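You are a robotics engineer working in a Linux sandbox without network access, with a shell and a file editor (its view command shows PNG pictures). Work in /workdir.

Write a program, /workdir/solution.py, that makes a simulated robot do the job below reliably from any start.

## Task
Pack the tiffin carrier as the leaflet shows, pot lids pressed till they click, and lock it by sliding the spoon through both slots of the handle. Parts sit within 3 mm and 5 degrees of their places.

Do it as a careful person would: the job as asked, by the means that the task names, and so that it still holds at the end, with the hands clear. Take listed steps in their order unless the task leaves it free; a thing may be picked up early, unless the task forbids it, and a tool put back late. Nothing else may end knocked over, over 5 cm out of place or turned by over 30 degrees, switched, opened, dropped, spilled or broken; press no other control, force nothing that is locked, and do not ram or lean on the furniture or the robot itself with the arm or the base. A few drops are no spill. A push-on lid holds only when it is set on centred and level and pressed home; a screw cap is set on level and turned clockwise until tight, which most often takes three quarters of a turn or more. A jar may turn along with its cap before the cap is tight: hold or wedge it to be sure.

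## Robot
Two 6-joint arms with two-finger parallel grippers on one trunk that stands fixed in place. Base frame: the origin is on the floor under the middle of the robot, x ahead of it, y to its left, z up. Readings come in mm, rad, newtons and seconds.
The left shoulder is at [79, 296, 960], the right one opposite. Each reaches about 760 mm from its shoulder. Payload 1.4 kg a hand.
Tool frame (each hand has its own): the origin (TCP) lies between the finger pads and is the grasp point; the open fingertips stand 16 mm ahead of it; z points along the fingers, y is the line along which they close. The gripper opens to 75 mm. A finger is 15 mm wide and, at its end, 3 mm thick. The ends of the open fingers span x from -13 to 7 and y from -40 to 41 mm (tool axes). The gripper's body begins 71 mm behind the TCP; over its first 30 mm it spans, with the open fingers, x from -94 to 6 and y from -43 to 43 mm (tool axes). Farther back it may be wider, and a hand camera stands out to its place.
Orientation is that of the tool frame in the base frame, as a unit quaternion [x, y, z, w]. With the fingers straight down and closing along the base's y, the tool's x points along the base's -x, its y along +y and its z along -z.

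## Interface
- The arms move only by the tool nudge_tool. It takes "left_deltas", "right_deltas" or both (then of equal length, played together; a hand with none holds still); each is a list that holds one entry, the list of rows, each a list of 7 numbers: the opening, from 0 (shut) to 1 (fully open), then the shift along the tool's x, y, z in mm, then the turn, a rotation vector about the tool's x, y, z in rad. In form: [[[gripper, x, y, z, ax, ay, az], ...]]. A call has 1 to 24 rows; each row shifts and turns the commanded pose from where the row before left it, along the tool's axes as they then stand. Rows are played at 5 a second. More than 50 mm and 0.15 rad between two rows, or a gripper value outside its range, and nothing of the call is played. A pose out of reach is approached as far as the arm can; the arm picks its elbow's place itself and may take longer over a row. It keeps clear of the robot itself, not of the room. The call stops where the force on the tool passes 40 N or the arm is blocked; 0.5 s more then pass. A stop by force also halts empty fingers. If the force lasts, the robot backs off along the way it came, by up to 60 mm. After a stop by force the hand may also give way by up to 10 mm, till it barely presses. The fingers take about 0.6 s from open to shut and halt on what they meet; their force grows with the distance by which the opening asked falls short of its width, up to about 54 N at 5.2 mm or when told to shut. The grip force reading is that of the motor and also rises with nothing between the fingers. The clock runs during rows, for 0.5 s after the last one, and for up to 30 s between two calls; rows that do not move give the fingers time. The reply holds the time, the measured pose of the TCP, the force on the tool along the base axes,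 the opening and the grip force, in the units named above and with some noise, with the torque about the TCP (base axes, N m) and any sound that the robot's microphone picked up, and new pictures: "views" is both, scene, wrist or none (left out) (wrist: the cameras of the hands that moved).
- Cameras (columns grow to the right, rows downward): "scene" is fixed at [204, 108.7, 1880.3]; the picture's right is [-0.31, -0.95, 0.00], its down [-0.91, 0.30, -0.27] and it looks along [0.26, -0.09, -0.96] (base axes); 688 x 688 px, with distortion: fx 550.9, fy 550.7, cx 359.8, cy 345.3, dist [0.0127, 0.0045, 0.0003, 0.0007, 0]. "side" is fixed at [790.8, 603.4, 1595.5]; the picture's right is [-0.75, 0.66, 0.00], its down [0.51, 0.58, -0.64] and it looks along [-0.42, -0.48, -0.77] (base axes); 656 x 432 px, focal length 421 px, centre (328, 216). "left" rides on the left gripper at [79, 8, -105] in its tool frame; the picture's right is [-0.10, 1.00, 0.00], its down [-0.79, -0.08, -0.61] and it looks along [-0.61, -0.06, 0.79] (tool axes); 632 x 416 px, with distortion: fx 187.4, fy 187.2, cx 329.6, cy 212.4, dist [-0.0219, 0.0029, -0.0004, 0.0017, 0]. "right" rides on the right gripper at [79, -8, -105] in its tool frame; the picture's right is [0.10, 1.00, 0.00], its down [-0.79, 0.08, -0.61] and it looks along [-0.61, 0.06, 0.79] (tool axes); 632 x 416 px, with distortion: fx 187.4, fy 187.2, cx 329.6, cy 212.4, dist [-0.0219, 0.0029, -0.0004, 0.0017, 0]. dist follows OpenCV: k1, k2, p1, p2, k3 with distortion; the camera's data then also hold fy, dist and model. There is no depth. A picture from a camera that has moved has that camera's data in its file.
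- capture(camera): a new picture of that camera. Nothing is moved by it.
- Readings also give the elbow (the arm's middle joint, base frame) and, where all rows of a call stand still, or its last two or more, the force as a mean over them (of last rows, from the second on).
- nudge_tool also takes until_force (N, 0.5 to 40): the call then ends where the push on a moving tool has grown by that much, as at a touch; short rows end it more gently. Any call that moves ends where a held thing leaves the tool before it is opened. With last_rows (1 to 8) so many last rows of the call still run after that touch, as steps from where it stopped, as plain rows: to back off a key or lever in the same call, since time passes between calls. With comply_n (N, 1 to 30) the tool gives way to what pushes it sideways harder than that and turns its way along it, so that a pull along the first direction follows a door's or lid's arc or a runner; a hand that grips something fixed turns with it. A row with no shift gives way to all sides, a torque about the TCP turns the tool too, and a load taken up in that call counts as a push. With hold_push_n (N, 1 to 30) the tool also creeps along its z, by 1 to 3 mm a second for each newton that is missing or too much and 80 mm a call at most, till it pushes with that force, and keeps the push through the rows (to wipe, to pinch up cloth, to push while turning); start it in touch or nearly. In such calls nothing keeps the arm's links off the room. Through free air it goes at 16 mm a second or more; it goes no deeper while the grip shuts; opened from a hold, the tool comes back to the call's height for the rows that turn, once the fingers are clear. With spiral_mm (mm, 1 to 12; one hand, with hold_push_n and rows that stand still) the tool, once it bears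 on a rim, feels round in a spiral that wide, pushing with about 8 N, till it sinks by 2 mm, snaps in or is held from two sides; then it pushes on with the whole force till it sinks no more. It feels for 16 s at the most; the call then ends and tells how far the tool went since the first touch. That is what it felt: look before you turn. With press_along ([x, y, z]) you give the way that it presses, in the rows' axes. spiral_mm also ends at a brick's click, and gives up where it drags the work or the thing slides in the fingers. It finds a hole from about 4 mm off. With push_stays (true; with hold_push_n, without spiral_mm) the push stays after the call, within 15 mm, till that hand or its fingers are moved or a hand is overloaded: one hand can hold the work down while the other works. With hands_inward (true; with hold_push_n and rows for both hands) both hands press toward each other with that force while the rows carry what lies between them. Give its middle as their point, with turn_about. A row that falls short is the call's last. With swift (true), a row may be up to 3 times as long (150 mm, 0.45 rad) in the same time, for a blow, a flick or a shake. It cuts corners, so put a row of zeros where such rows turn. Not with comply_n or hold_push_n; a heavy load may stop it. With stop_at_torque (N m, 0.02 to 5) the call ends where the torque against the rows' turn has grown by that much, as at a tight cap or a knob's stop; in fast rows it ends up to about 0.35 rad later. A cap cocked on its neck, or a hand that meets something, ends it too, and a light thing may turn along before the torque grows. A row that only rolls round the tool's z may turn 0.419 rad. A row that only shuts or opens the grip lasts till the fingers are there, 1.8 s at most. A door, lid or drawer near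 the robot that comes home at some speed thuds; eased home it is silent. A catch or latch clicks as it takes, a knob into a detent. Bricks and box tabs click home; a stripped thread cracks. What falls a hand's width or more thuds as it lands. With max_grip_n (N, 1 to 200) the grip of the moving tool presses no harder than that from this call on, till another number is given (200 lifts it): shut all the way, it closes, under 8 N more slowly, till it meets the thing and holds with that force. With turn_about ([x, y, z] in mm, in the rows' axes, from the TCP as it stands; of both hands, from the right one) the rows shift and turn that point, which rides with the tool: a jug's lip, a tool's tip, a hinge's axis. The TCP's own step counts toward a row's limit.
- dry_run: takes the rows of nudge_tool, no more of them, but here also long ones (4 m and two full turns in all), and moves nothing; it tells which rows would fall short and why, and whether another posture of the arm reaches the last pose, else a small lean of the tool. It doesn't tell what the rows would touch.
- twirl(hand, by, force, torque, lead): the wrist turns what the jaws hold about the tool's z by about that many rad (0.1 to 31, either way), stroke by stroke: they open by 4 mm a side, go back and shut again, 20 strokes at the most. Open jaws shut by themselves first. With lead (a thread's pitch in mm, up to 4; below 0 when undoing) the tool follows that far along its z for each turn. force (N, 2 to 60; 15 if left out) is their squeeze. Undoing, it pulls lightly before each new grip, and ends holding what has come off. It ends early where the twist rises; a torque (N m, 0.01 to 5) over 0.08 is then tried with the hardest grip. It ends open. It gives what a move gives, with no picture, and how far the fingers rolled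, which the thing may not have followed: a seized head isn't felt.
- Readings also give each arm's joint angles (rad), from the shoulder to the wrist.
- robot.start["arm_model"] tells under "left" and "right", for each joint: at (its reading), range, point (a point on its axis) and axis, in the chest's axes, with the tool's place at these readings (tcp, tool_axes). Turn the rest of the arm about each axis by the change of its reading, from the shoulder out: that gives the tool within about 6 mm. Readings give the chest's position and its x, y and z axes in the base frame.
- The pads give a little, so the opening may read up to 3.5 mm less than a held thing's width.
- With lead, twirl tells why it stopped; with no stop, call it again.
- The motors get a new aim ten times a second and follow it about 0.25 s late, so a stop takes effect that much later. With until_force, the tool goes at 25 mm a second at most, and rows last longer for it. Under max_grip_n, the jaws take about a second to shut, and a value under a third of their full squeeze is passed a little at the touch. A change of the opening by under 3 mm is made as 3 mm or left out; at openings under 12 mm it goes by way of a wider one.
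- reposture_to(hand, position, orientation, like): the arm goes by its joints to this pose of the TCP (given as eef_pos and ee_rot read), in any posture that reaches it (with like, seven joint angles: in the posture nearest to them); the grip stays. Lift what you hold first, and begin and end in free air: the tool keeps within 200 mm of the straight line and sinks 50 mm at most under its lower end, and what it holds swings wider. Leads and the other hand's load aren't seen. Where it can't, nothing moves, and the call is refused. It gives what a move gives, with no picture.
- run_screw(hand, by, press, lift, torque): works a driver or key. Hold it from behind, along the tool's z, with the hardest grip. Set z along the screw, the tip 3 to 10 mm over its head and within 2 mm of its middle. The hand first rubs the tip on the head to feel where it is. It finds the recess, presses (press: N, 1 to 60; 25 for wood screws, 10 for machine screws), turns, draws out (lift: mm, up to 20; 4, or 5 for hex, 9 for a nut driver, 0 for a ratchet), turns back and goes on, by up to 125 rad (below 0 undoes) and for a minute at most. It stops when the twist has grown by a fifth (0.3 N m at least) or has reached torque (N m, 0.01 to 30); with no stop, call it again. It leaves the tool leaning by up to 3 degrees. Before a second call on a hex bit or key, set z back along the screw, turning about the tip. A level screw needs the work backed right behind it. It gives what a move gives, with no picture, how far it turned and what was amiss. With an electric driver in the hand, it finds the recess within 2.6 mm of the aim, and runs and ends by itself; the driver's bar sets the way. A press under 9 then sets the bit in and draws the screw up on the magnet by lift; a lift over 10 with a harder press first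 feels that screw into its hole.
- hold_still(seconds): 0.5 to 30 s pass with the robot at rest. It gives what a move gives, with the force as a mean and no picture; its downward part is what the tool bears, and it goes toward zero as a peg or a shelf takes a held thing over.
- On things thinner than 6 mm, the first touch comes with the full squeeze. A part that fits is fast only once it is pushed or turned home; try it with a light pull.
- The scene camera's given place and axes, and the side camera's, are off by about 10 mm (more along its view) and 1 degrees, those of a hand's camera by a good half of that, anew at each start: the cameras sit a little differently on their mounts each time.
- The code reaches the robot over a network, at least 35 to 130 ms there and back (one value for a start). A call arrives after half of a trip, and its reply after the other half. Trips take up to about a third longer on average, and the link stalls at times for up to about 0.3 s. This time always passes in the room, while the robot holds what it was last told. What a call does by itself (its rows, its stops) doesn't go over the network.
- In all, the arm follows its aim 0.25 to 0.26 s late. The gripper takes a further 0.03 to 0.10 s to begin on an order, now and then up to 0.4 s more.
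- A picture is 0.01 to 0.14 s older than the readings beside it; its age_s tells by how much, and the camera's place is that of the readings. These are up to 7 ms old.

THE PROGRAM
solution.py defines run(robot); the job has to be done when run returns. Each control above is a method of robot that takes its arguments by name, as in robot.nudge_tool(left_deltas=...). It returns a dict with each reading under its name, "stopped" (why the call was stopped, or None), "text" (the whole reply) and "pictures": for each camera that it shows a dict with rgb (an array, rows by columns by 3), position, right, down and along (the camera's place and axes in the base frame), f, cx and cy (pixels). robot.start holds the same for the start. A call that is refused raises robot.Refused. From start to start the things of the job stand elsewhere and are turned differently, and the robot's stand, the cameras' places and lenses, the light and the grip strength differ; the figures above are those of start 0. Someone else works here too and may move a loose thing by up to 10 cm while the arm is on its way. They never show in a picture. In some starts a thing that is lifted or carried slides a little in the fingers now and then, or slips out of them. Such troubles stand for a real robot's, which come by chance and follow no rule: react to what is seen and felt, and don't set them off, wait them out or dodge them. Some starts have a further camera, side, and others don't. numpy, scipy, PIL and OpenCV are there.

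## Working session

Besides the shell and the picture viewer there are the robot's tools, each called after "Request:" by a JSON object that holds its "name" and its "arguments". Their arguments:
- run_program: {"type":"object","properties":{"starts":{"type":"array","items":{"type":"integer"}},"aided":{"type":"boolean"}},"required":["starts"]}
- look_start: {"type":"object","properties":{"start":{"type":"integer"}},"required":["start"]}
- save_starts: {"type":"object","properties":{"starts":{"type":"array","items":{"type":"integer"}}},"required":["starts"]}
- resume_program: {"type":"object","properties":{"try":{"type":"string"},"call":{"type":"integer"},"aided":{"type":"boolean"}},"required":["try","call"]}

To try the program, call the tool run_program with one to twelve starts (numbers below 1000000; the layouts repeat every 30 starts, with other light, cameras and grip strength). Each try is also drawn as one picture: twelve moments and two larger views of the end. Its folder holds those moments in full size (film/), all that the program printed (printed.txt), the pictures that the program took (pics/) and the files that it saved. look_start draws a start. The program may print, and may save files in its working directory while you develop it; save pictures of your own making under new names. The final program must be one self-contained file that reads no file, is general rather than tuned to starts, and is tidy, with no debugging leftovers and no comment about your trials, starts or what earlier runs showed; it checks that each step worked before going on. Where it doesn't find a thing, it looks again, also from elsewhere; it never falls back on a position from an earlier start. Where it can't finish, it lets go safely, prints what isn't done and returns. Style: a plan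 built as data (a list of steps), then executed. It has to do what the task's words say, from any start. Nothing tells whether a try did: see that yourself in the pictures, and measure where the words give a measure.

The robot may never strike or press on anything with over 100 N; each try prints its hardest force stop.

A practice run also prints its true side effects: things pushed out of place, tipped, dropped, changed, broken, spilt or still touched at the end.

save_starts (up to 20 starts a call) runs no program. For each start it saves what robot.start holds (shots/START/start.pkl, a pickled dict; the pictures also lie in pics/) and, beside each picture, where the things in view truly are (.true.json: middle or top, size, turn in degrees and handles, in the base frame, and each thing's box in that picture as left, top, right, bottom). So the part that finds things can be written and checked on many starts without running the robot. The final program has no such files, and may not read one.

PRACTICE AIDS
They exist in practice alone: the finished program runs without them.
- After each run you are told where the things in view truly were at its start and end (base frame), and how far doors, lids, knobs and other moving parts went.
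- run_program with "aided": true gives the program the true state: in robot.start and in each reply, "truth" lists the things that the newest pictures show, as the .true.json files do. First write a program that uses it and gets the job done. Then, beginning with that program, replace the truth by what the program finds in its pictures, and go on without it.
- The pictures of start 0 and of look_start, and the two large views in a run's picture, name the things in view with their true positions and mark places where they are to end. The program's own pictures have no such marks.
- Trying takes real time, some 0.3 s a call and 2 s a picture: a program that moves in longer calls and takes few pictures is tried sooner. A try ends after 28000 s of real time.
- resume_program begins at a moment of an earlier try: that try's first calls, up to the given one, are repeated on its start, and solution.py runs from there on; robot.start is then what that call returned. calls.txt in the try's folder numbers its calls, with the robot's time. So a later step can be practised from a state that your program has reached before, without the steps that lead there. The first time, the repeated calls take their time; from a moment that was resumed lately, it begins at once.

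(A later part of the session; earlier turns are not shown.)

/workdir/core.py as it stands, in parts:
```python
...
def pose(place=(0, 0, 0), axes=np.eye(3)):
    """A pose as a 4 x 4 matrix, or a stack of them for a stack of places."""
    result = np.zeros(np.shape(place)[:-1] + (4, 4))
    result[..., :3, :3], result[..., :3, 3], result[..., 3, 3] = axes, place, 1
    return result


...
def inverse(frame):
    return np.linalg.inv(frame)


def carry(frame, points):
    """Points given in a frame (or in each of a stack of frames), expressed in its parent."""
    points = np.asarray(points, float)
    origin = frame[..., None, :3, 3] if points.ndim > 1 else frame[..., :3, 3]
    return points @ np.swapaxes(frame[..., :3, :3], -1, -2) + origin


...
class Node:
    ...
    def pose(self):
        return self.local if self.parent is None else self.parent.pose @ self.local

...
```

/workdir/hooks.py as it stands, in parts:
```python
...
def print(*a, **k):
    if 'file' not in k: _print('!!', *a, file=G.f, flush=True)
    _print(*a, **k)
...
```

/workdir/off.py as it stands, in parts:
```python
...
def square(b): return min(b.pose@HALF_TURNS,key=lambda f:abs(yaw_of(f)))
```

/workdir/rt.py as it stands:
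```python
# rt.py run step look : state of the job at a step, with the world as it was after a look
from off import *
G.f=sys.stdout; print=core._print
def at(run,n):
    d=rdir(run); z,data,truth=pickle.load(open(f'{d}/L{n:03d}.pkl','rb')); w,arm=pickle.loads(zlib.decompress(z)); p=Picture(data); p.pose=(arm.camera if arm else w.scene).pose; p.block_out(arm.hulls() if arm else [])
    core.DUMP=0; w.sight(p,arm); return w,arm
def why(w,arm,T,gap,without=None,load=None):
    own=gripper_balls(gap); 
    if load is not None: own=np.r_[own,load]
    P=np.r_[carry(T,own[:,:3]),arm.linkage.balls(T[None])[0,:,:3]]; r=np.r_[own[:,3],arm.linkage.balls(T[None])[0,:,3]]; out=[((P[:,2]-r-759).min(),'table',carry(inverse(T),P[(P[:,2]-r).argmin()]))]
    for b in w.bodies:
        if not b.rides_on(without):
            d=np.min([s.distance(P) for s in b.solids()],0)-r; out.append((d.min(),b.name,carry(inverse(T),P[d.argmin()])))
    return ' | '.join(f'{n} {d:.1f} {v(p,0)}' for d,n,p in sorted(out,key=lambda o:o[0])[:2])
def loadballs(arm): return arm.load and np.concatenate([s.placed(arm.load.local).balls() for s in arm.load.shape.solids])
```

View /workdir/v/m0.png

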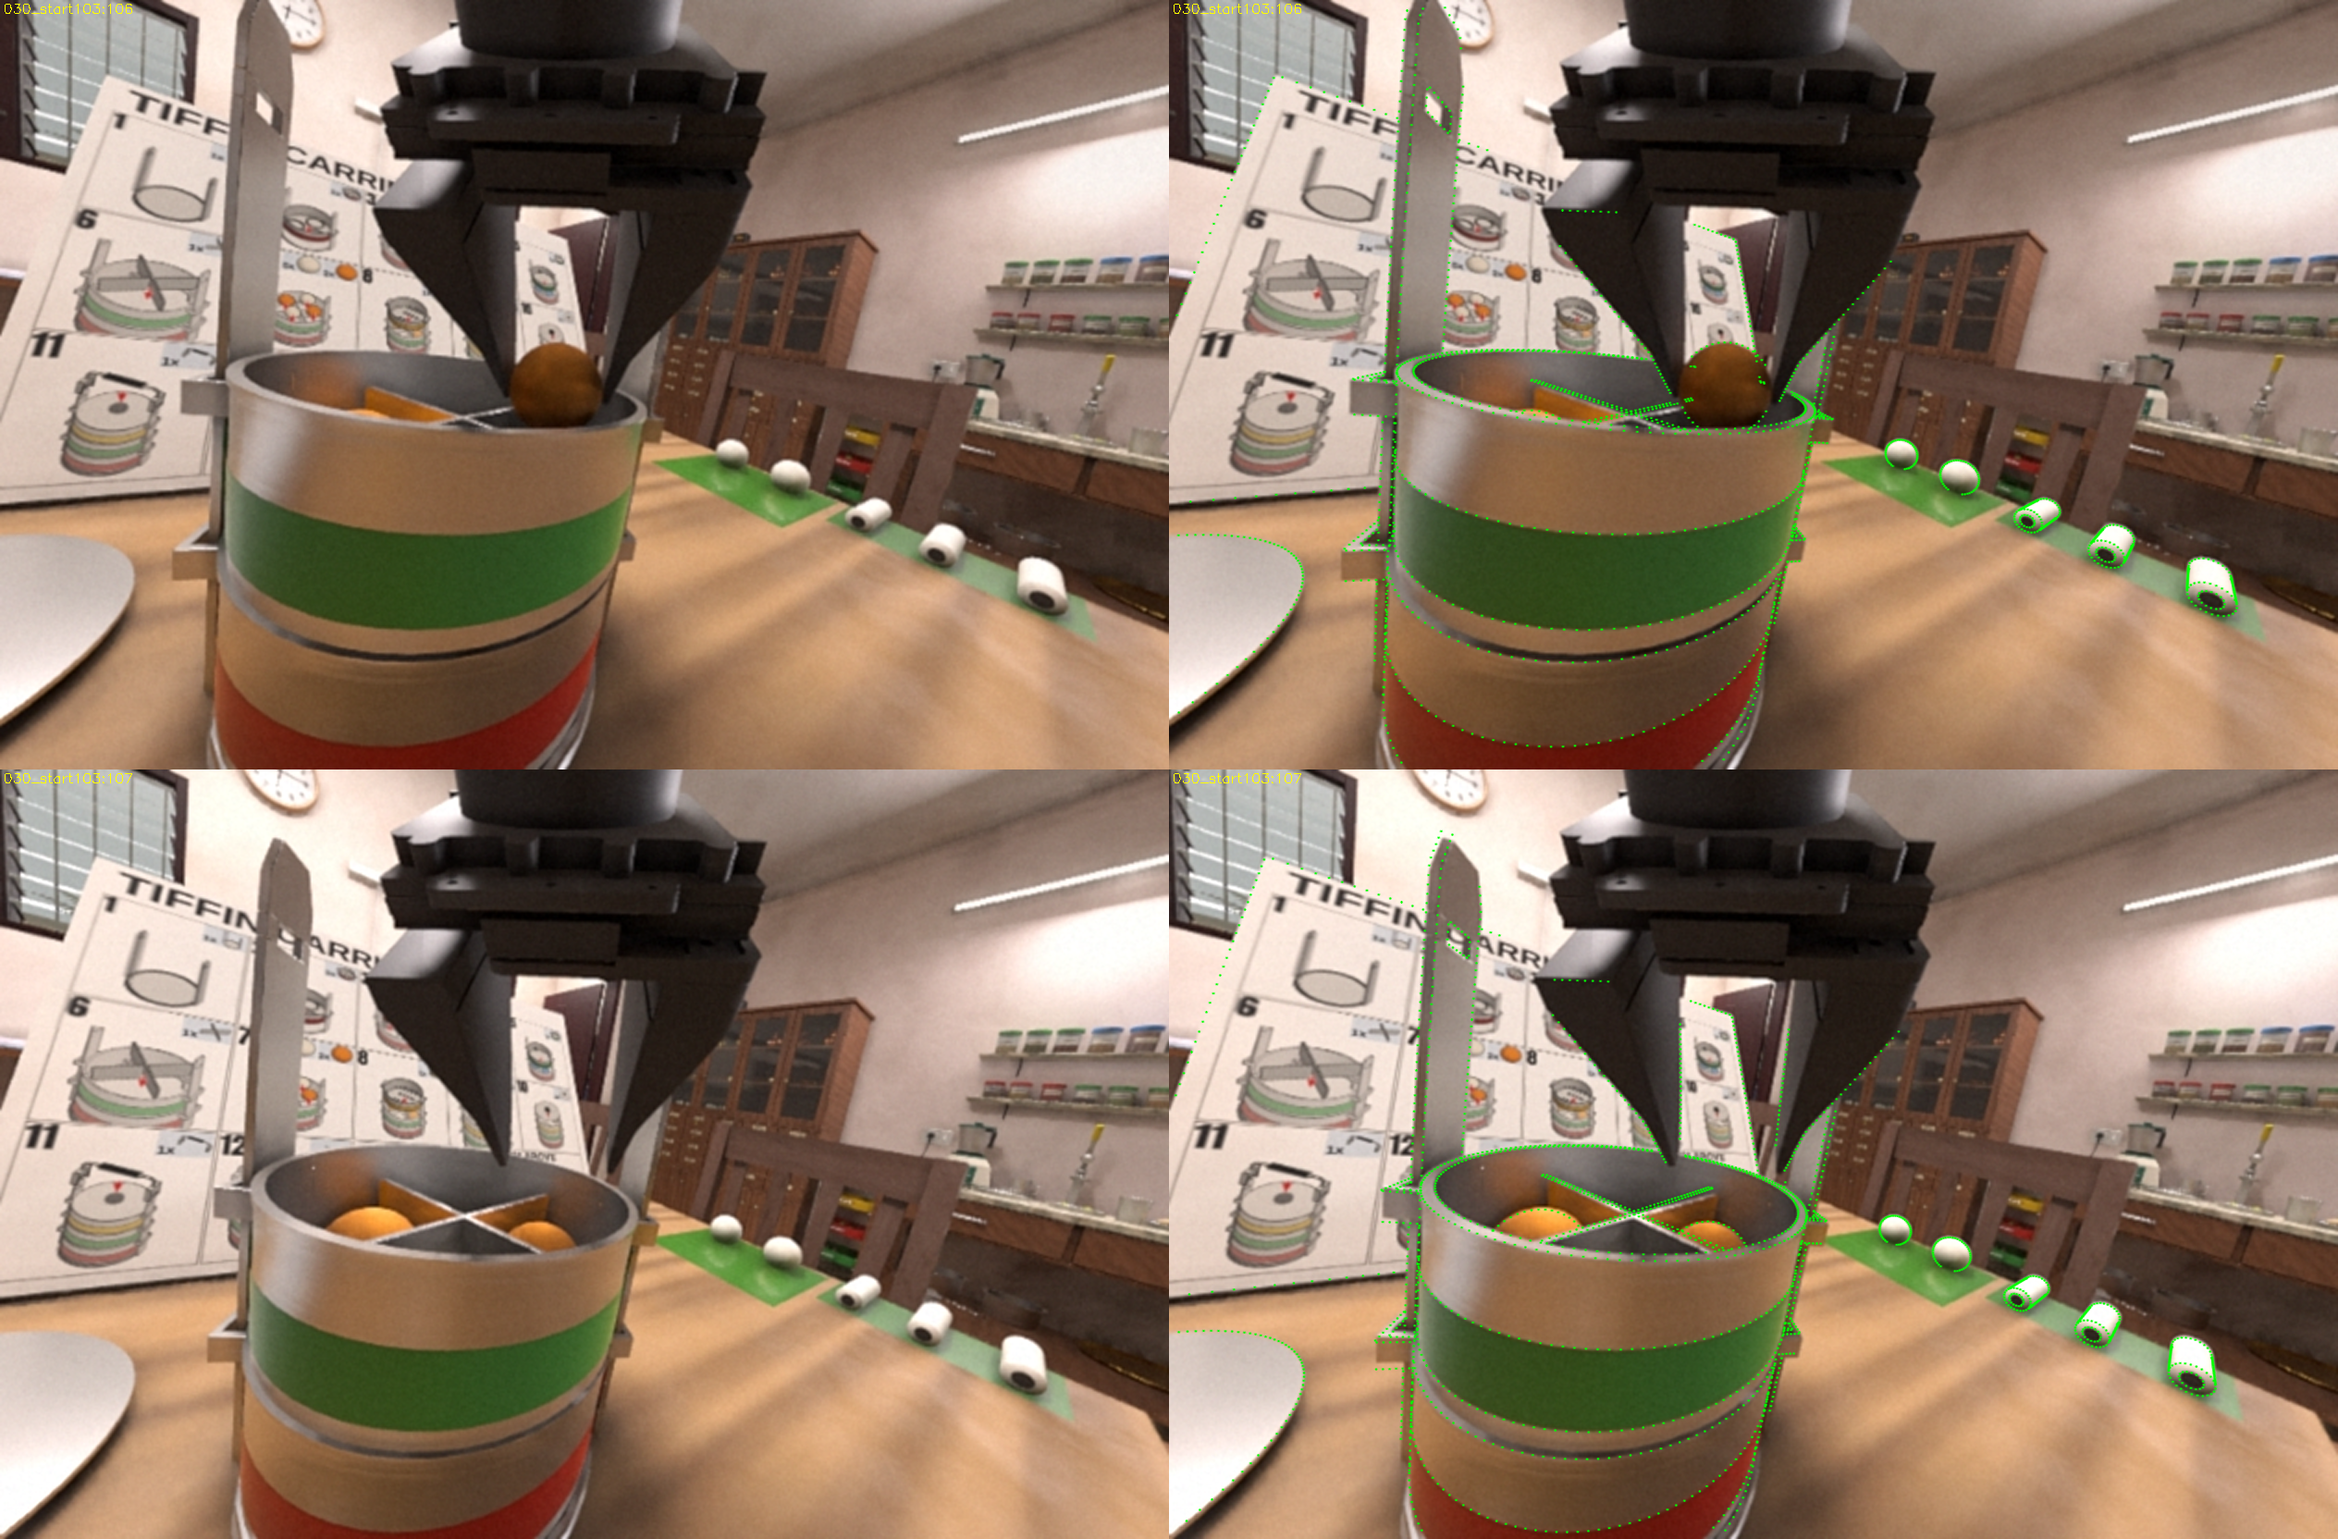

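```bash
cd /workdir && export OMP_NUM_THREADS=1; cat > t1.py <<'E'
from rt import *
w,arm=at('030_start103',106); part=arm.load
F=square(w['frame'])
for pos in ([536.7,-124.4,881.1],[537.9,-122.8,868.6],[536.7,-123.7,866.8]):
    T=pose(pos,arm.pose[:3,:3])
    print(pos); print(carry(inverse(T)@F,[[-13,-67.8,199],[-8,-67.8,210.7],[8,-67.8,210.7],[13,-67.8,199],[-13,-67.8,160],[-13,-67.8,130]]))
E
python3 t1.py; grep -n "c39[2-8] " runs/030_start103/log.txt | cut -c1-250; ls runs/030_start103 | grep -v "^[LPS][0-9]"
```

```text
[536.7, -124.4, 881.1]
[[-56.3 -45.  -47. ]
 [-68.1 -44.5 -51.9]
 [-79.  -38.9 -41.6]
 [-74.1 -36.  -30.3]
 [-28.7 -40.8 -19.8]
 [ -7.4 -37.6   1.2]]
[537.9, -122.8, 868.6]
[[-65.1 -48.3 -55.5]
 [-76.8 -47.8 -60.5]
 [-87.7 -42.3 -50.2]
 [-82.8 -39.3 -38.8]
 [-37.4 -44.2 -28.3]
 [-16.2 -41.   -7.4]]
[536.7, -123.7, 866.8]
[[-66.7 -47.1 -56.6]
 [-78.4 -46.6 -61.5]
 [-89.4 -41.  -51.3]
 [-84.5 -38.1 -39.9]
 [-39.1 -42.9 -29.4]
 [-17.8 -39.7  -8.5]]
591:  LOOK 106 c392 r hand[0.5 0.2 -0.3 0.0 -0.1 -0.1] fg0.56  | green tin 1141 s0.48 c-1.0 d[-0.1 -0.0 -0.0 -0.0 -0.0 -0.0] | frame 795 s0.38 c-1.0 d[-0.1 0.3 0.0 0.0 -0.0 0.1] | orange laddoo 78 s0.43 c0.0 d[0.0 0.0 -0.0 -0.0 -0.0 0.0] | divider 28
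592:   c393 r2 t711.6 r6.3 [537.9 -122.8 868.6] lag [-0.4 0.5 -3.0] 0.8 F [-3 -1 1] g36.9/4 T[538 -117 859 y-38 t1]   
593:   c394 r1 t713.4 r6.9 [537.9 -123.2 866.7] lag [-1.6 -0.1 -2.4] 1.0 F [-4 -2 -0] g36.9/4 T[538 -117 857 y-38 t1]   
594:   c395 r1 t714.4 r4.4 [537.7 -123.3 866.4] lag [-2.5 -0.7 -2.2] 1.2 F [3 4 2] g36.9/3 T[538 -118 856 y-38 t1]   
595:   c396 r1 t715.4 r4.0 [536.7 -123.7 866.8] lag [-2.5 -1.0 -2.5] 1.0 F [1 1 1] g36.9/4 T[536 -118 856 y-38 t1]   
597:   c397 r1 t716.6 r4.5 [536.6 -123.8 866.4] lag [-2.4 -0.9 -2.1] 1.2 F [2 3 2] g40.8/0    {'max_grip_n': 200}
598:   c398 r3 t718.0 r4.0 [535.3 -123.8 893.9] lag [0.8 1.5 0.1] 0.2 F [-4 -4 -2] g40.8/0    
calls.txt
film
film.png
log.txt
pics
printed.txt
solution.py
```

```bash
cd /workdir && cat extra.py; ls runs | tail -12; python3 lg.py 030_start92 18 18 | cut -c1-220 | tail -32
```

```text
def run(robot):
    G.robot = robot; G.f = open('log.txt', 'w')
    job = Job(Proxy()); job.find_lost(); w = job.world; arm = w.arms[1]; H = HANDLING['roll']
    rolls = sorted([b for b in w.bodies if b.name == 'roll'], key=lambda b: b.pose[0, 3])
    def order(opening, n, rows=2):
        arm.opening = opening; t = G.last['time_s']
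        try: arm.play([arm.command] * rows, max_grip_n=n); s = ''
        except Setback: s = 'S'
        return f"{arm.gap}/{arm.squeeze:.1f}{s}({G.last['time_s'] - t:.1f})"
    for part, mode in zip(rolls, 'BCA'):
        g = shift(0, 0, 10.3) @ ACROSS @ nip(2.5, 13, 30)
        way = min(part.shape.turns, key=lambda t: -arm.room((part.pose @ t @ g)[None])[0])
        part.settle(None, part.pose @ way, doubt(2, .3, .3, 2))
        job.travel(arm, drawn_back(part.pose @ g, 55)); arm.open_to(32); job.watch(arm, part)
        arm.creep(drawn_back(part.pose @ g, 55), 2.5); job.watch(arm, part)
        arm.creep(part.pose @ g, 1.2, leg=30, give=8); txt = mode + ':'
        gaps, forces, stops = [], [], 0
        for k in range(24):
            pre, n = {'B': (22.6, 1.5), 'C': (25.6, 1.5), 'A': (22.6, 200)}[mode]
            r = order(pre, 200, 1).split('/')[0] + '>' + order(19.55, n)
            if k % 2 or 'S' in r:
                c = arm.command
                try: arm.slide(moved(c, 20 * Z)); r += f'^{arm.gap}/{arm.squeeze:.1f}'; arm.slide(c); r += f'v{arm.gap}/{arm.squeeze:.1f}'
                except Setback: r += 'LOST'; arm.slide(c)
            txt += ' ' + r; gaps.append(arm.gap); forces.append(arm.squeeze); stops += 'S' in r
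            broken = max(forces[-3:]) < 0.4 and len(forces) > 2
            arm.open_to(32)
            if broken: break
        log(txt); log(mode, len(gaps), 'gap', np.percentile(gaps, [0, 10, 50, 90, 100]), 'F', np.percentile(forces, [0, 10, 50, 90, 100]), 'S', stops, 'BROKEN' * broken, loud=True)
        arm.creep(drawn_back(arm.pose, 55), 6)
030_start98
030_start99
031_start37
031_start43
031_start92
031_start93
032_start35
032_start37
032_start92
032_start93
033_start35
033_start92
LOOK 150 c503 scene
c504 r6 [319.1 -398.8 1009.1] lag [1.6 1.0 0.4] 0.4 F [-3 1 -2] g24.9
LOOK 151 c505 r h[0.2 0 -0.1] fg0.56  | roll 124 s0.26 d[5.5 -0.2 0 0 0 0]
c506 r6 [141.9 -503.6 1008.0] lag [0.9 -0.4 1.4] 0.1 F [-1 1 -2] g24.9
locate ['roll'] 4
LOOK 152 c506 scene  | roll 127 s0.32 d[-2.3 -0.5 0 0 0 -0.2]
c507 r6 [317.9 -398.0 1012.1] lag [1.1 0 -2.2] 0.4 F [-3 2 -1] g24.9
LOOK 153 c508 r h[0.3 0.1 -0.2] fg0.57  | roll 124 s0.32 d[0.3 0.2 0 0 0 0.1]
c509 r6 [142.6 -503.2 1009.2] lag [0.1 -1.3 -1.0] 0.2 F [0 2 -1] g24.9
WAY roll right cost 6.6 drop 8 from [ 345. -426.  759.] pick h-90 p15 r-10 put h98 p16 r-10 grip [-2.3 -9.9 23.3]
c510 r7 [356.4 -417.2 835.0] lag [1.0 0.7 0.7] 0.3 F [-3 1 0] g24.9
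c511 r1 [356.0 -417.3 834.8] lag [1.5 0.9 1.0] 0.2 F [-2 0 -0] g31.8
LOOK 154 c512 r h[-0.1 0.1 -0.1] fg0.60  | roll 241 s0.53 d[0.8 0.3 0 0 0 -0.1]
c513 r2 [351.4 -418.2 808.6] lag [0.6 1.5 0] 0.2 F [1 -0 1] g31.8
c514 r2 [347.2 -417.4 782.1] lag [-0.1 2.2 0.2] 0.1 F [1 -1 1] g31.8
c515 r1 [347.0 -416.3 781.5] lag [-0.3 1.8 1.0] 0.3 F [2 -0 1] g31.8
c516 r2 [346.6 -416.3 781.3] lag [0.1 1.8 1.2] 0.3 F [1 0 1] g19.5
c517 r4 [344.6 -414.8 835.4] lag [1.8 0.3 1.6] 0.3 F [-0 -1 -1] g19.5 T[344 -439 822 y-90 t1]
LOOK 155 c518 r h[-0.2 -0.3 0.1] fg0.57  | roll 179 s0.47 d[-0.2 -0.2 -0.2 0.3 0 0.1]
c520 r36 [483.1 -45.9 957.5] lag [0.1 0.4 -1.2] 0.4 F [-3 -2 -1] g19.5 T[484 -52 947 y98 t2]
LOOK 156 c521 r h[-0.8 0.2 -0.8] fg0.52  | roll 180 s0.42 d[0.1 -0.1 0 0 0 0]
c522 r1 [482.1 -46.3 956.7] lag [0.8 0.7 -1.5] 0.3 F [3 0 2] g19.5 T[483 -52 944 y98 t1]
c523 r3 [481.8 -45.7 918.4] lag [1.0 0.9 -1.5] 0.2 F [3 1 -0] g19.5 T[483 -52 906 y98 t1]
LOOK 157 c524 r h[0.4 0.2 0.7] fg0.49  | roll 25 s0.37 d[0 0 0 0.1 0 0]
LOOK 158 c524 r h[0.4 0.2 0.7] fg0.49  | roll 25 s0.38 d[0 0.1 0.1 0.1 0 0]
c525 r2 [481.5 -44.7 897.1] lag [1.2 1.0 -0.1] 0.4 F [5 1 -1] g19.5 T[484 -52 886 y98 t1]
c526 r1 [481.8 -44.0 896.7] lag [0.9 0.3 0.3] 0.1 F [0 0 1] g25.5
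c527 r3 [477.3 -44.0 924.2] lag [0.4 0.3 1.6] 0.2 F [1 -0 -1] g25.5
LOOK 159 c528 r h[0.7 -0.6 -0.3] fg0.52  | roll 70 s0.34 d[-2.1 0.1 0 0 0 -0.1]
MISFIT roll [3.5 0 0.3] [-3.5 0.1 0 0 0 -0.3]
FRAME [482.3 -34.6 758.9 0 0.1 7.7] | roll [34.0 1.3 109.0 1.3 0.1 0.5] T[517 -44 878 y98 t1] | roll [-3.0 0.9 109.0 1.4 0.1 -0.1] T[484 -52 878 y98 t1]
TRUE roll [-1.3 -1.8 36.0] yaw 0 tilt 1 basetilt 1 est [-3.5 0.1 0 0 0 -0.3] goal [0 0 3.4]
```

```bash
cd /workdir && python3 lg.py 030_start103 17 17 | cut -c1-200; grep -h "WAY roll" runs/030_*/log.txt | cut -c1-140;  grep -h "TRUE roll" runs/030_*/log.txt | cut -c1-140
```

```text
STEP 17 roll call 473
WAY roll right cost 7.9 drop 8 from [ 453.3 -501.5  759.1] pick h-89 p35 r-10 put h68 p35 r-11 grip [-2.1  3.6 22.2]
c474 r22 [468.5 -504.2 834.7] lag [-2.0 0.7 0.7] 0.7 F [-4 1 1] g15.6
c475 r1 [467.5 -504.5 834.7] lag [-1.0 1.0 0.7] 0.4 F [4 -0 -0] g31.5
LOOK 128 c476 r h[0.4 -0.6 0.8] fg0.38  | roll 270 s0.44 d[0 0.2 0 0 0 0.2]
c477 r2 [461.7 -504.2 809.4] lag [-0.6 0.3 -1.4] 0.3 F [-1 -0 2] g31.5
c478 r3 [455.6 -506.2 782.9] lag [-0.6 1.4 -2.5] 0.4 F [-0 0 1] g31.5
c479 r1 [455.1 -505.0 780.8] lag [-0.3 0.8 -1.5] 0.3 F [-1 1 0] g31.5
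c480 r2 [454.9 -504.9 780.4] lag [-0.1 0.7 -1.1] 0.5 F [1 0 2] g17.7  STOP the right arm was stopped: stopped in row 2 (right hand): the held thing left the tool; the commanded pose is now the measure
c481 r2 [455.2 -504.8 780.8] lag [-0.3 -0.1 -0.4] 0 F [-2 1 0] g17.7
c482 r4 [455.4 -505.3 833.8] lag [-0.5 1.4 0.4] 0.2 F [2 -1 -2] g17.7 T[446 -490 822 y-90 t6]
LOOK 129 c483 r h[0.8 1.0 -0.2] fg0.37  | roll 158 s0.49 d[-0.1 0.2 0.3 -0.3 0 -0.1]
c485 r29 [583.4 -107.8 954.8] lag [0.8 0.9 -0.6] 0.3 F [-6 -2 -2] g17.7 T[579 -103 944 y68 t7]
LOOK 130 c486 r h[0.1 -0.3 -0.5] fg0.48  | frame 478 s0.25 d[0.7 -1.0 0.1 0 0 0.1] | roll 158 s0.55 d[0 0.2 0 0.1 0 -0.1]
c487 r3 [582.0 -108.1 914.4] lag [1.6 1.1 1.8] 0.6 F [5 1 0] g17.7 T[578 -103 903 y68 t7]
c488 r1 [584.8 -107.9 918.7] lag [0.3 1.1 -0.6] 0.3 F [-3 -1 -2] g17.7 T[580 -101 908 y68 t7]
c489 r1 [584.4 -107.4 916.9] lag [0.1 0.5 0.1] 0.4 F [-5 -1 -1] g17.7 T[580 -101 906 y68 t7]
LOOK 131 c490 r h[-0.2 0.2 -0.4] fg0.54  | frame 568 s0.34 d[-0.5 1.0 0 0.1 0 0]
c491 r2 [583.0 -109.5 894.5] lag [1.4 1.0 2.7] 0.3 F [4 0 -1] g17.7 T[578 -102 882 y68 t7]
c492 r1 [584.8 -108.8 898.3] lag [0.4 0.6 0.9] 0.2 F [-5 -1 -1] g17.7 T[581 -102 887 y68 t7]
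c493 r1 [584.4 -108.1 898.6] lag [0.8 -0.1 0.5] 0.1 F [0 -0 0] g24.9
c494 r3 [579.8 -104.2 927.5] lag [0.2 -1.3 1.8] 0.2 F [0 -0 -2] g24.9
LOOK 132 c495 r h[0.5 -0.4 0.5] fg0.49  | frame 580 s0.29 d[0.7 -1.5 0 0 0 0.1] | roll 59 s0.21 d[-0.3 0 0 0 0 0.1]
LOOK 133 c495 r h[0.5 -0.4 0.5] fg0.49  | frame 577 s0.30 d[0.7 -1.5 0 0 0 0.1] | roll 60 s0.20 d[-0.3 0.1 0 0 0 0.1]
MISFIT roll [1.0 0 0.1] [-0.8 0.6 0 0 0 -0.1]
FRAME [554.6 -99.4 759.3 0 0.2 158.2] | yellow tin [0.3 -0.1 105.0 0.4 0.5 0.2]  | roll [-32.9 -0.9 108.6 -0.8 0.6 -179.9] T[583 -103 880 y74 t34]
TRUE roll [34.5 0.5 38.0] yaw 7 tilt 34 basetilt 1 est [-0.8 0.6 0 0 0 -0.1] goal [34.0 0 3.4]
 WAY roll right cost 7.9 drop 8 from [ 453.3 -501.5  759.1] pick h-89 p35 r-10 put h68 p35 r-11 grip [-2.1  3.6 22.2]
 WAY roll right cost 5.9 drop 8 from [ 401.  -502.1  759.1] pick h-89 p35 r-0 put h68 p34 r-0 grip [-0.  -5.4 22.4]
 WAY roll right cost 8.6 drop 8 from [ 505.4 -501.2  759.1] pick h-89 p35 r10 put h68 p35 r9 grip [ 2.1 -5.4 22.2]
 WAY roll right cost 20.2 drop 8 from [ 389.7 -341.8  759.1] pick h-90 p40 r-20 put h75 p40 r-21 grip [-4.   2.6 21.2]
 WAY roll right cost 11.3 drop 8 from [ 441.8 -341.6  759.1] pick h-89 p40 r-10 put h75 p40 r-11 grip [-2.   2.6 21.7]
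 WAY roll right cost 17.5 drop 16 from [ 493.9 -341.2  759.1] pick h-89 p45 r0 put h75 p45 r-1 grip [-0.  10.6 21.3]
 WAY roll right cost 9.5 drop 8 from [ 442.4 -299.1  759.1] pick h90 p40 r-10 put h75 p40 r-11 grip [-2.   2.6 21.7]
 WAY roll right cost 7.5 drop 8 from [ 390.3 -299.1  759.2] pick h90 p40 r-0 put h75 p41 r-1 grip [-0.   2.6 21.9]
 WAY roll right cost 9.6 drop 8 from [ 338.  -299.4  759.3] pick h90 p40 r10 put h76 p41 r9 grip [ 2.   2.6 21.7]
 WAY roll right cost 7.2 drop 8 from [ 395.8 -425.6  759.2] pick h-90 p25 r-10 put h98 p26 r-10 grip [ -2.2 -12.2  22.9]
 WAY roll right cost 7.4 drop 8 from [ 291.3 -425.5  759.1] pick h-90 p30 r-10 put h98 p31 r-10 grip [-2.2 -4.3 22.6]
 WAY roll right cost 5.8 drop 8 from [ 343.6 -425.5  759.1] pick h-90 p35 r0 put h98 p36 r0 grip [-0.   3.6 22.4]
 WAY roll right cost 6.3 drop 8 from [ 397.2 -425.9  758.8] pick h-89 p35 r-0 put h98 p36 r0 grip [-0.   3.6 22.4]
 WAY roll right cost 6.6 drop 8 from [ 345. -426.  759.] pick h-90 p15 r-10 put h98 p16 r-10 grip [-2.3 -9.9 23.3]
 WAY roll right cost 7.2 drop 8 from [ 393.2 -425.9  759. ] pick h-90 p15 r0 put h98 p16 r0 grip [-0.  -0.9 23.5]
 WAY roll right cost 8.0 drop 8 from [ 391.7 -426.2  759. ] pick h-90 p25 r-0 put h98 p26 r0 grip [-0.   5.8 23.1]
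 WAY roll right cost 8.6 drop 8 from [ 390.5 -425.   759. ] pick h-91 p25 r0 put h98 p26 r0 grip [-0.   5.8 23.1]
 WAY roll right cost 10.0 drop 8 from [ 387.7 -424.8  759. ] pick h-91 p30 r-0 put h98 p31 r0 grip [-0.   4.7 22.8]
 WAY roll right cost 18.9 drop 8 from [ 413.4 -348.4  759.2] pick h-90 p40 r-20 put h76 p40 r-21 grip [-4.   2.6 21.2]
 WAY roll right cost 20.1 drop 8 from [ 414.2 -348.9  759. ] pick h-90 p40 r-20 put h76 p40 r-21 grip [-4.   2.6 21.2]
 WAY roll right cost 21.9 drop 8 from [ 414.  -348.8  759. ] pick h-89 p40 r-20 put h76 p40 r-21 grip [-4.   2.6 21.2]
 WAY roll right cost 21.1 drop 8 from [ 416.9 -348.9  759. ] pick h-89 p35 r-20 put h76 p35 r-21 grip [-4.1 -5.4 21.7]
 WAY roll right cost 10.1 drop 8 from [ 418.1 -349.   759. ] pick h-89 p40 r-10 put h76 p40 r-11 grip [-2.   2.6 21.7]
 WAY roll right cost 11.5 drop 8 from [ 416.7 -349.   759. ] pick h-90 p40 r-10 put h76 p40 r-11 grip [-2.   2.6 21.7]
 WAY roll right cost 12.7 drop 8 from [ 415.8 -348.7  759. ] pick h-90 p45 r-10 put h76 p45 r-11 grip [-1.9  1.6 21.1]
 WAY roll right cost 11.1 drop 8 from [ 415.9 -348.6  759. ] pick h-90 p40 r-10 put h76 p40 r-11 grip [-2.   2.6 21.7]
 WAY roll right cost 16.4 drop 16 from [ 517.8 -349.5  759.1] pick h-90 p45 r-0 put h76 p45 r-1 grip [-0.  10.6 21.3]
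 WAY roll right cost 7.0 drop 8 from [ 333.3 -436.6  759.2] pick h-90 p30 r-10 put h72 p29 r-10 grip [-2.2 -4.3 22.6]
 WAY roll right cost 5.3 drop 8 from [ 437.5 -436.5  759.2] pick h-90 p30 r-0 put h72 p29 r0 grip [-0.  -4.3 22.8]
 WAY roll right cost 7.5 drop 8 from [ 385.5 -436.6  759.2] pick h-90 p30 r10 put h72 p29 r10 grip [ 2.2 -4.3 22.6]
 WAY roll right cost 7.5 drop 8 from [ 455.4 -341.5  759.2] pick h-90 p35 r-10 put h74 p34 r-11 grip [-2.1  3.6 22.2]
 WAY roll right cost 8.4 drop 8 from [ 403.5 -341.7  759.1] pick h-90 p40 r-10 put h74 p39 r-11 grip [-2.   2.6 21.7]
 WAY roll right cost 5.5 drop 8 from [ 526.7 -327.4  758.9] pick h78 p35 r-0 put h74 p34 r-1 grip [-0.  -5.4 22.4]
 WAY roll right cost 8.1 drop 8 from [ 351.4 -341.7  759.1] pick h-90 p35 r10 put h74 p35 r9 grip [ 2.1 -5.4 22.2]
  TRUE roll [34.5 0.5 38.0] yaw 7 tilt 34 basetilt 1 est [-0.8 0.6 -0.0 0.0 -0.0 -0.1] goal [34.0 0.0 3.4]
  TRUE roll [-0.5 -1.3 36.0] yaw 1 tilt 1 basetilt 1 est [0.6 0.1 0.0 -0.0 -0.0 -0.4] goal [0.0 0.0 3.4]
  TRUE roll [-36.4 -1.3 36.0] yaw 1 tilt 1 basetilt 1 est [-0.6 -0.8 -0.0 -0.0 0.0 0.6] goal [-34.0 0.0 3.4]
  TRUE roll [34.9 1.7 37.0] yaw 0 tilt 1 basetilt 1 est [0.7 0.8 0.0 -0.0 -0.0 -0.5] goal [34.0 0.0 3.4]
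  TRUE roll [-1.5 1.6 36.0] yaw 1 tilt 1 basetilt 1 est [-0.5 0.6 0.0 -0.0 -0.0 0.1] goal [0.0 0.0 3.4]
  TRUE roll [-34.2 -0.4 36.0] yaw 1 tilt 1 basetilt 1 est [-0.2 -0.3 -0.0 -0.0 -0.0 -0.1] goal [-34.0 0.0 3.4]
  TRUE roll [30.8 1.5 38.0] yaw 2 tilt 2 basetilt 1 est [-1.0 -0.2 0.0 0.0 0.0 -0.0] goal [34.0 0.0 3.4]
  TRUE roll [-0.6 1.9 37.0] yaw 1 tilt 2 basetilt 1 est [0.2 0.1 0.0 -0.0 -0.0 -0.0] goal [0.0 0.0 3.4]
  TRUE roll [-35.2 -0.7 36.0] yaw 2 tilt 2 basetilt 1 est [1.1 -0.2 -0.0 -0.0 0.0 0.3] goal [-34.0 0.0 3.4]
  TRUE roll [32.5 1.5 36.0] yaw 0 tilt 1 basetilt 1 est [-0.6 0.2 -0.0 -0.0 0.0 0.2] goal [34.0 0.0 3.4]
  TRUE roll [-1.3 -1.8 36.0] yaw 0 tilt 1 basetilt 1 est [-3.5 0.1 -0.0 -0.0 -0.0 -0.3] goal [0.0 0.0 3.4]
  TRUE roll [-1.3 -1.8 36.0] yaw 0 tilt 1 basetilt 1 est [29.9 -1.4 0.0 0.0 -0.0 0.4] goal [-34.0 0.0 3.4]
  TRUE roll [-14.8 -383.0 -73.0] yaw 14 tilt 0 basetilt 1 est [-14.7 -384.4 -110.5 0.6 1.4 14.4] goal [0.0 0.0 3.4]
  TRUE roll [-36.1 0.3 36.0] yaw 0 tilt 1 basetilt 1 est [-1.0 -0.3 -0.0 -0.0 -0.0 0.1] goal [-34.0 0.0 3.4]
  TRUE roll [33.2 0.2 36.0] yaw -2 tilt 1 basetilt 1 est [-0.8 0.8 0.0 0.0 0.0 0.3] goal [34.0 0.0 3.4]
  TRUE roll [1.5 -1.6 36.0] yaw -2 tilt 1 basetilt 1 est [-0.6 -0.4 0.0 0.0 0.0 0.7] goal [0.0 0.0 3.4]
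  TRUE roll [-33.8 1.8 36.0] yaw -2 tilt 1 basetilt 1 est [1.1 -0.1 -0.0 0.0 -0.0 0.5] goal [-34.0 0.0 3.4]
  TRUE roll [32.0 0.9 36.0] yaw 0 tilt 1 basetilt 1 est [-1.7 -0.2 0.0 0.0 0.0 0.1] goal [34.0 0.0 3.4]
  TRUE roll [1.0 0.3 36.0] yaw 0 tilt 1 basetilt 1 est [0.4 0.5 -0.0 0.0 -0.0 0.0] goal [0.0 0.0 3.4]
  TRUE roll [-32.8 2.0 36.0] yaw 0 tilt 1 basetilt 1 est [1.1 0.2 -0.0 0.0 -0.0 0.2] goal [-34.0 0.0 3.4]
```

```bash
cd /workdir && export OMP_NUM_THREADS=1; cat lad.py; python3 lad.py roll 028 029 030
```

```text
# lad.py kind runs: true offsets from the goal before and after the release, in the axes of the hand's heading
import sys,re,glob,pickle,numpy as np
kind=sys.argv[1]; A=[]
for d in sorted(sum((glob.glob(f'runs/{r}*') for r in sys.argv[2:]),[])):
    last=None
    for l in open(d+'/log.txt'):
        m=re.match(r' WAY (.*) (left|right) cost ([\d.]+) drop (\d+).* put h(-?\d+) p(-?\d+) r(-?\d+)',l)
        if m: way=m.groups()
        m=re.search(r'^   c\d+ .* T\[(\S+) (\S+) (\S+) y',l)
        if m: last=np.array(m.groups(),float)
        m=re.match(r'  LOOK (\d+)',l)
        if m: n=int(m.group(1))
        m=re.match(r'  TRUE (.*'+kind+r') \[(\S+) (\S+) (\S+)\].* est \[(\S+) (\S+) .* goal \[(\S+) (\S+)',l)
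        if m:
            truth=pickle.load(open(f'{d}/L{n:03d}.pkl','rb'))[2]; g=[t for t in truth if t['name']=='green tin']
            if not g: continue
            g=g[0]; a=np.radians((g['yaw']+180)%180-90); R=np.array([[np.cos(a),-np.sin(a)],[np.sin(a),np.cos(a)]]); v=np.array(m.groups()[1:],float)
            h=np.radians(float(way[4])); H=np.array([[np.cos(h),np.sin(h)],[-np.sin(h),np.cos(h)]])
            goal=np.array(g['centre'][:2])+R@v[5:7]; pre=H@(last[:2]-goal); post=H@R@(v[:2]-v[5:7]); A.append(np.r_[pre,post])
            print(d[5:].replace('_start',':'),way[0][0],way[1][0],'d'+way[3],'h%s p%s r%s'%way[4:],v[5:7].astype(int),'pre %.1f %.1f post %.1f %.1f'%(*pre,*post),'tilt',g['tilt'])
A=np.array(A); ok=np.abs(A).max(1)<6; print(A[ok].mean(0).round(2),A[ok].std(0).round(2),(A[ok,2:]-A[ok,:2]).std(0).round(2))
028:32 r r d8 h88 p31 r9 [-34   0] pre 1.0 0.0 post 0.9 2.0 tilt 1
028:32 r r d8 h90 p31 r-1 [0 0] pre 2.0 0.0 post 2.0 0.0 tilt 1
028:32 r r d8 h90 p21 r-11 [34  0] pre -2.0 -2.0 post -2.0 -2.0 tilt 1
028:33 r r d16 h76 p40 r-0 [-34   0] pre 3.3 0.7 post 3.3 0.7 tilt 1
028:33 r r d4 h75 p40 r-10 [0 0] pre 1.0 0.3 post 1.5 -1.7 tilt 1
028:33 r r d8 h75 p40 r-20 [34  0] pre 1.6 0.6 post 0.8 -0.7 tilt 1
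028:34 r r d8 h68 p20 r9 [-34   0] pre -1.8 -0.2 post -3.3 3.5 tilt 1
028:34 r r d8 h67 p20 r-0 [0 0] pre -2.6 1.1 post -2.6 1.1 tilt 1
028:34 r r d8 h68 p20 r-10 [34  0] pre -0.8 1.3 post -0.8 1.3 tilt 1
028:46 r r d8 h69 p30 r10 [-34   0] pre -0.8 -1.1 post 0.7 0.5 tilt 1
028:46 r r d8 h69 p30 r-0 [0 0] pre -2.2 0.2 post -2.2 0.2 tilt 1
028:46 r r d8 h69 p30 r-11 [34  0] pre -1.0 0.4 post -0.7 -0.5 tilt 1
029:55 r r d8 h73 p41 r-11 [34  0] pre 1.1 1.1 post 1.4 0.1 tilt 1
029:55 r r d8 h73 p31 r-10 [0 0] pre 1.9 0.6 post 1.9 0.6 tilt 1
029:55 r r d8 h74 p41 r10 [-34   0] pre 0.4 -2.7 post 0.1 -1.7 tilt 1
029:63 r r d8 h79 p39 r-21 [34  0] pre -1.5 3.0 post -1.4 2.0 tilt 1
029:63 r r d8 h79 p40 r-10 [0 0] pre -2.3 1.6 post -3.1 0.5 tilt 1
029:63 r r d16 h79 p30 r-10 [-34   0] pre -2.2 0.3 post -1.6 -2.6 tilt 1
029:65 r r d8 h78 p30 r-11 [34  0] pre -1.8 1.0 post -0.6 0.3 tilt 1
029:65 r r d8 h78 p40 r-0 [0 0] pre -1.7 -1.4 post -1.8 -1.4 tilt 1
029:65 r r d8 h78 p40 r10 [-34   0] pre -3.1 -2.1 post -2.2 -1.8 tilt 1
029:68 r r d8 h117 p19 r-20 [34  0] pre -1.0 0.0 post -0.1 -0.4 tilt 1
029:68 r r d8 h117 p19 r-20 [0 0] pre -0.4 1.3 post 0.0 0.0 tilt 1
029:68 r r d16 h-63 p1 r10 [-34   0] pre -1.1 0.9 post -1.6 2.3 tilt 1
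029:73 r r d8 h72 p41 r-10 [34  0] pre 0.8 2.0 post -0.2 -1.4 tilt 1
029:73 r r d8 h72 p31 r-10 [0 0] pre -0.3 1.0 post 0.0 0.0 tilt 1
029:73 r r d8 h73 p41 r10 [-34   0] pre -0.2 -0.8 post -0.4 0.2 tilt 1
029:78 r r d8 h67 p19 r-10 [34  0] pre 0.3 2.6 post 0.3 2.6 tilt 1
029:78 r r d8 h67 p19 r0 [0 0] pre 0.3 -31.4 post 0.3 -31.4 tilt 1
029:78 r r d8 h67 p19 r10 [-34   0] pre -0.9 -34.4 post -0.9 -34.4 tilt 1
029:82 r r d8 h88 p40 r-10 [34  0] pre 0.6 1.0 post 0.6 1.0 tilt 0
029:82 r r d8 h88 p30 r-10 [0 0] pre 0.9 3.0 post 1.0 2.0 tilt 0
029:82 r r d8 h88 p40 r10 [-34   0] pre 0.5 -2.0 post 0.4 -1.0 tilt 0
029:89 r r d8 h75 p39 r-11 [34  0] pre 0.9 2.0 post 1.4 0.1 tilt 1
029:89 r r d8 h75 p40 r-10 [0 0] pre 1.7 1.5 post 2.2 -0.4 tilt 1
029:89 r r d16 h74 p40 r-1 [-34   0] pre 1.5 0.8 post 1.8 -0.2 tilt 1
030:103 r r d8 h68 p35 r-11 [34  0] pre 0.7 1.7 post 0.5 -0.5 tilt 1
030:103 r r d8 h68 p34 r-0 [0 0] pre -1.3 0.6 post -1.3 0.5 tilt 1
030:103 r r d8 h68 p35 r9 [-34   0] pre -1.8 1.1 post -1.3 2.4 tilt 1
030:63 r r d8 h75 p40 r-21 [34  0] pre 2.4 0.3 post 1.7 -0.9 tilt 1
030:63 r r d8 h75 p40 r-11 [0 0] pre 1.7 1.5 post 1.6 1.5 tilt 1
030:63 r r d16 h75 p45 r-1 [-34   0] pre -0.4 0.2 post -0.4 0.2 tilt 1
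030:90 r r d8 h75 p40 r-11 [34  0] pre 2.6 3.5 post 1.6 3.2 tilt 1
030:90 r r d8 h75 p41 r-1 [0 0] pre 1.9 0.5 post 1.9 0.6 tilt 1
030:90 r r d8 h76 p41 r9 [-34   0] pre -0.2 -0.8 post -0.7 1.2 tilt 1
030:92 r r d8 h98 p31 r-10 [34  0] pre 0.5 1.6 post 1.5 1.5 tilt 1
030:92 r r d8 h98 p16 r-10 [0 0] pre -1.8 1.3 post -1.8 1.3 tilt 1
030:92 r r d8 h98 p31 r0 [-34   0] pre -1.8 -32.7 post -1.8 -32.7 tilt 1
030:93 r r d8 h76 p40 r-11 [0 0] pre 1.5 35.4 post -383.0 14.8 tilt 1
030:93 r r d16 h76 p45 r-1 [-34   0] pre 0.0 3.1 post 0.3 2.1 tilt 1
030:95 r r d8 h72 p29 r-10 [34  0] pre -0.8 0.5 post 0.2 0.8 tilt 1
030:95 r r d8 h72 p29 r0 [0 0] pre -1.6 -1.6 post -1.5 -1.6 tilt 1
030:95 r r d8 h72 p29 r10 [-34   0] pre 0.8 -0.5 post 1.8 -0.1 tilt 1
030:98 r r d8 h74 p39 r-11 [34  0] pre 0.6 3.0 post 0.9 2.0 tilt 1
030:98 r r d8 h74 p34 r-1 [0 0] pre 0.3 -1.0 post 0.3 -1.0 tilt 1
030:98 r r d8 h74 p35 r9 [-34   0] pre 2.0 -1.2 post 2.0 -1.2 tilt 1
[-0.05  0.57  0.06  0.33] [1.53 1.41 1.52 1.4 ] [0.56 1.23]
```

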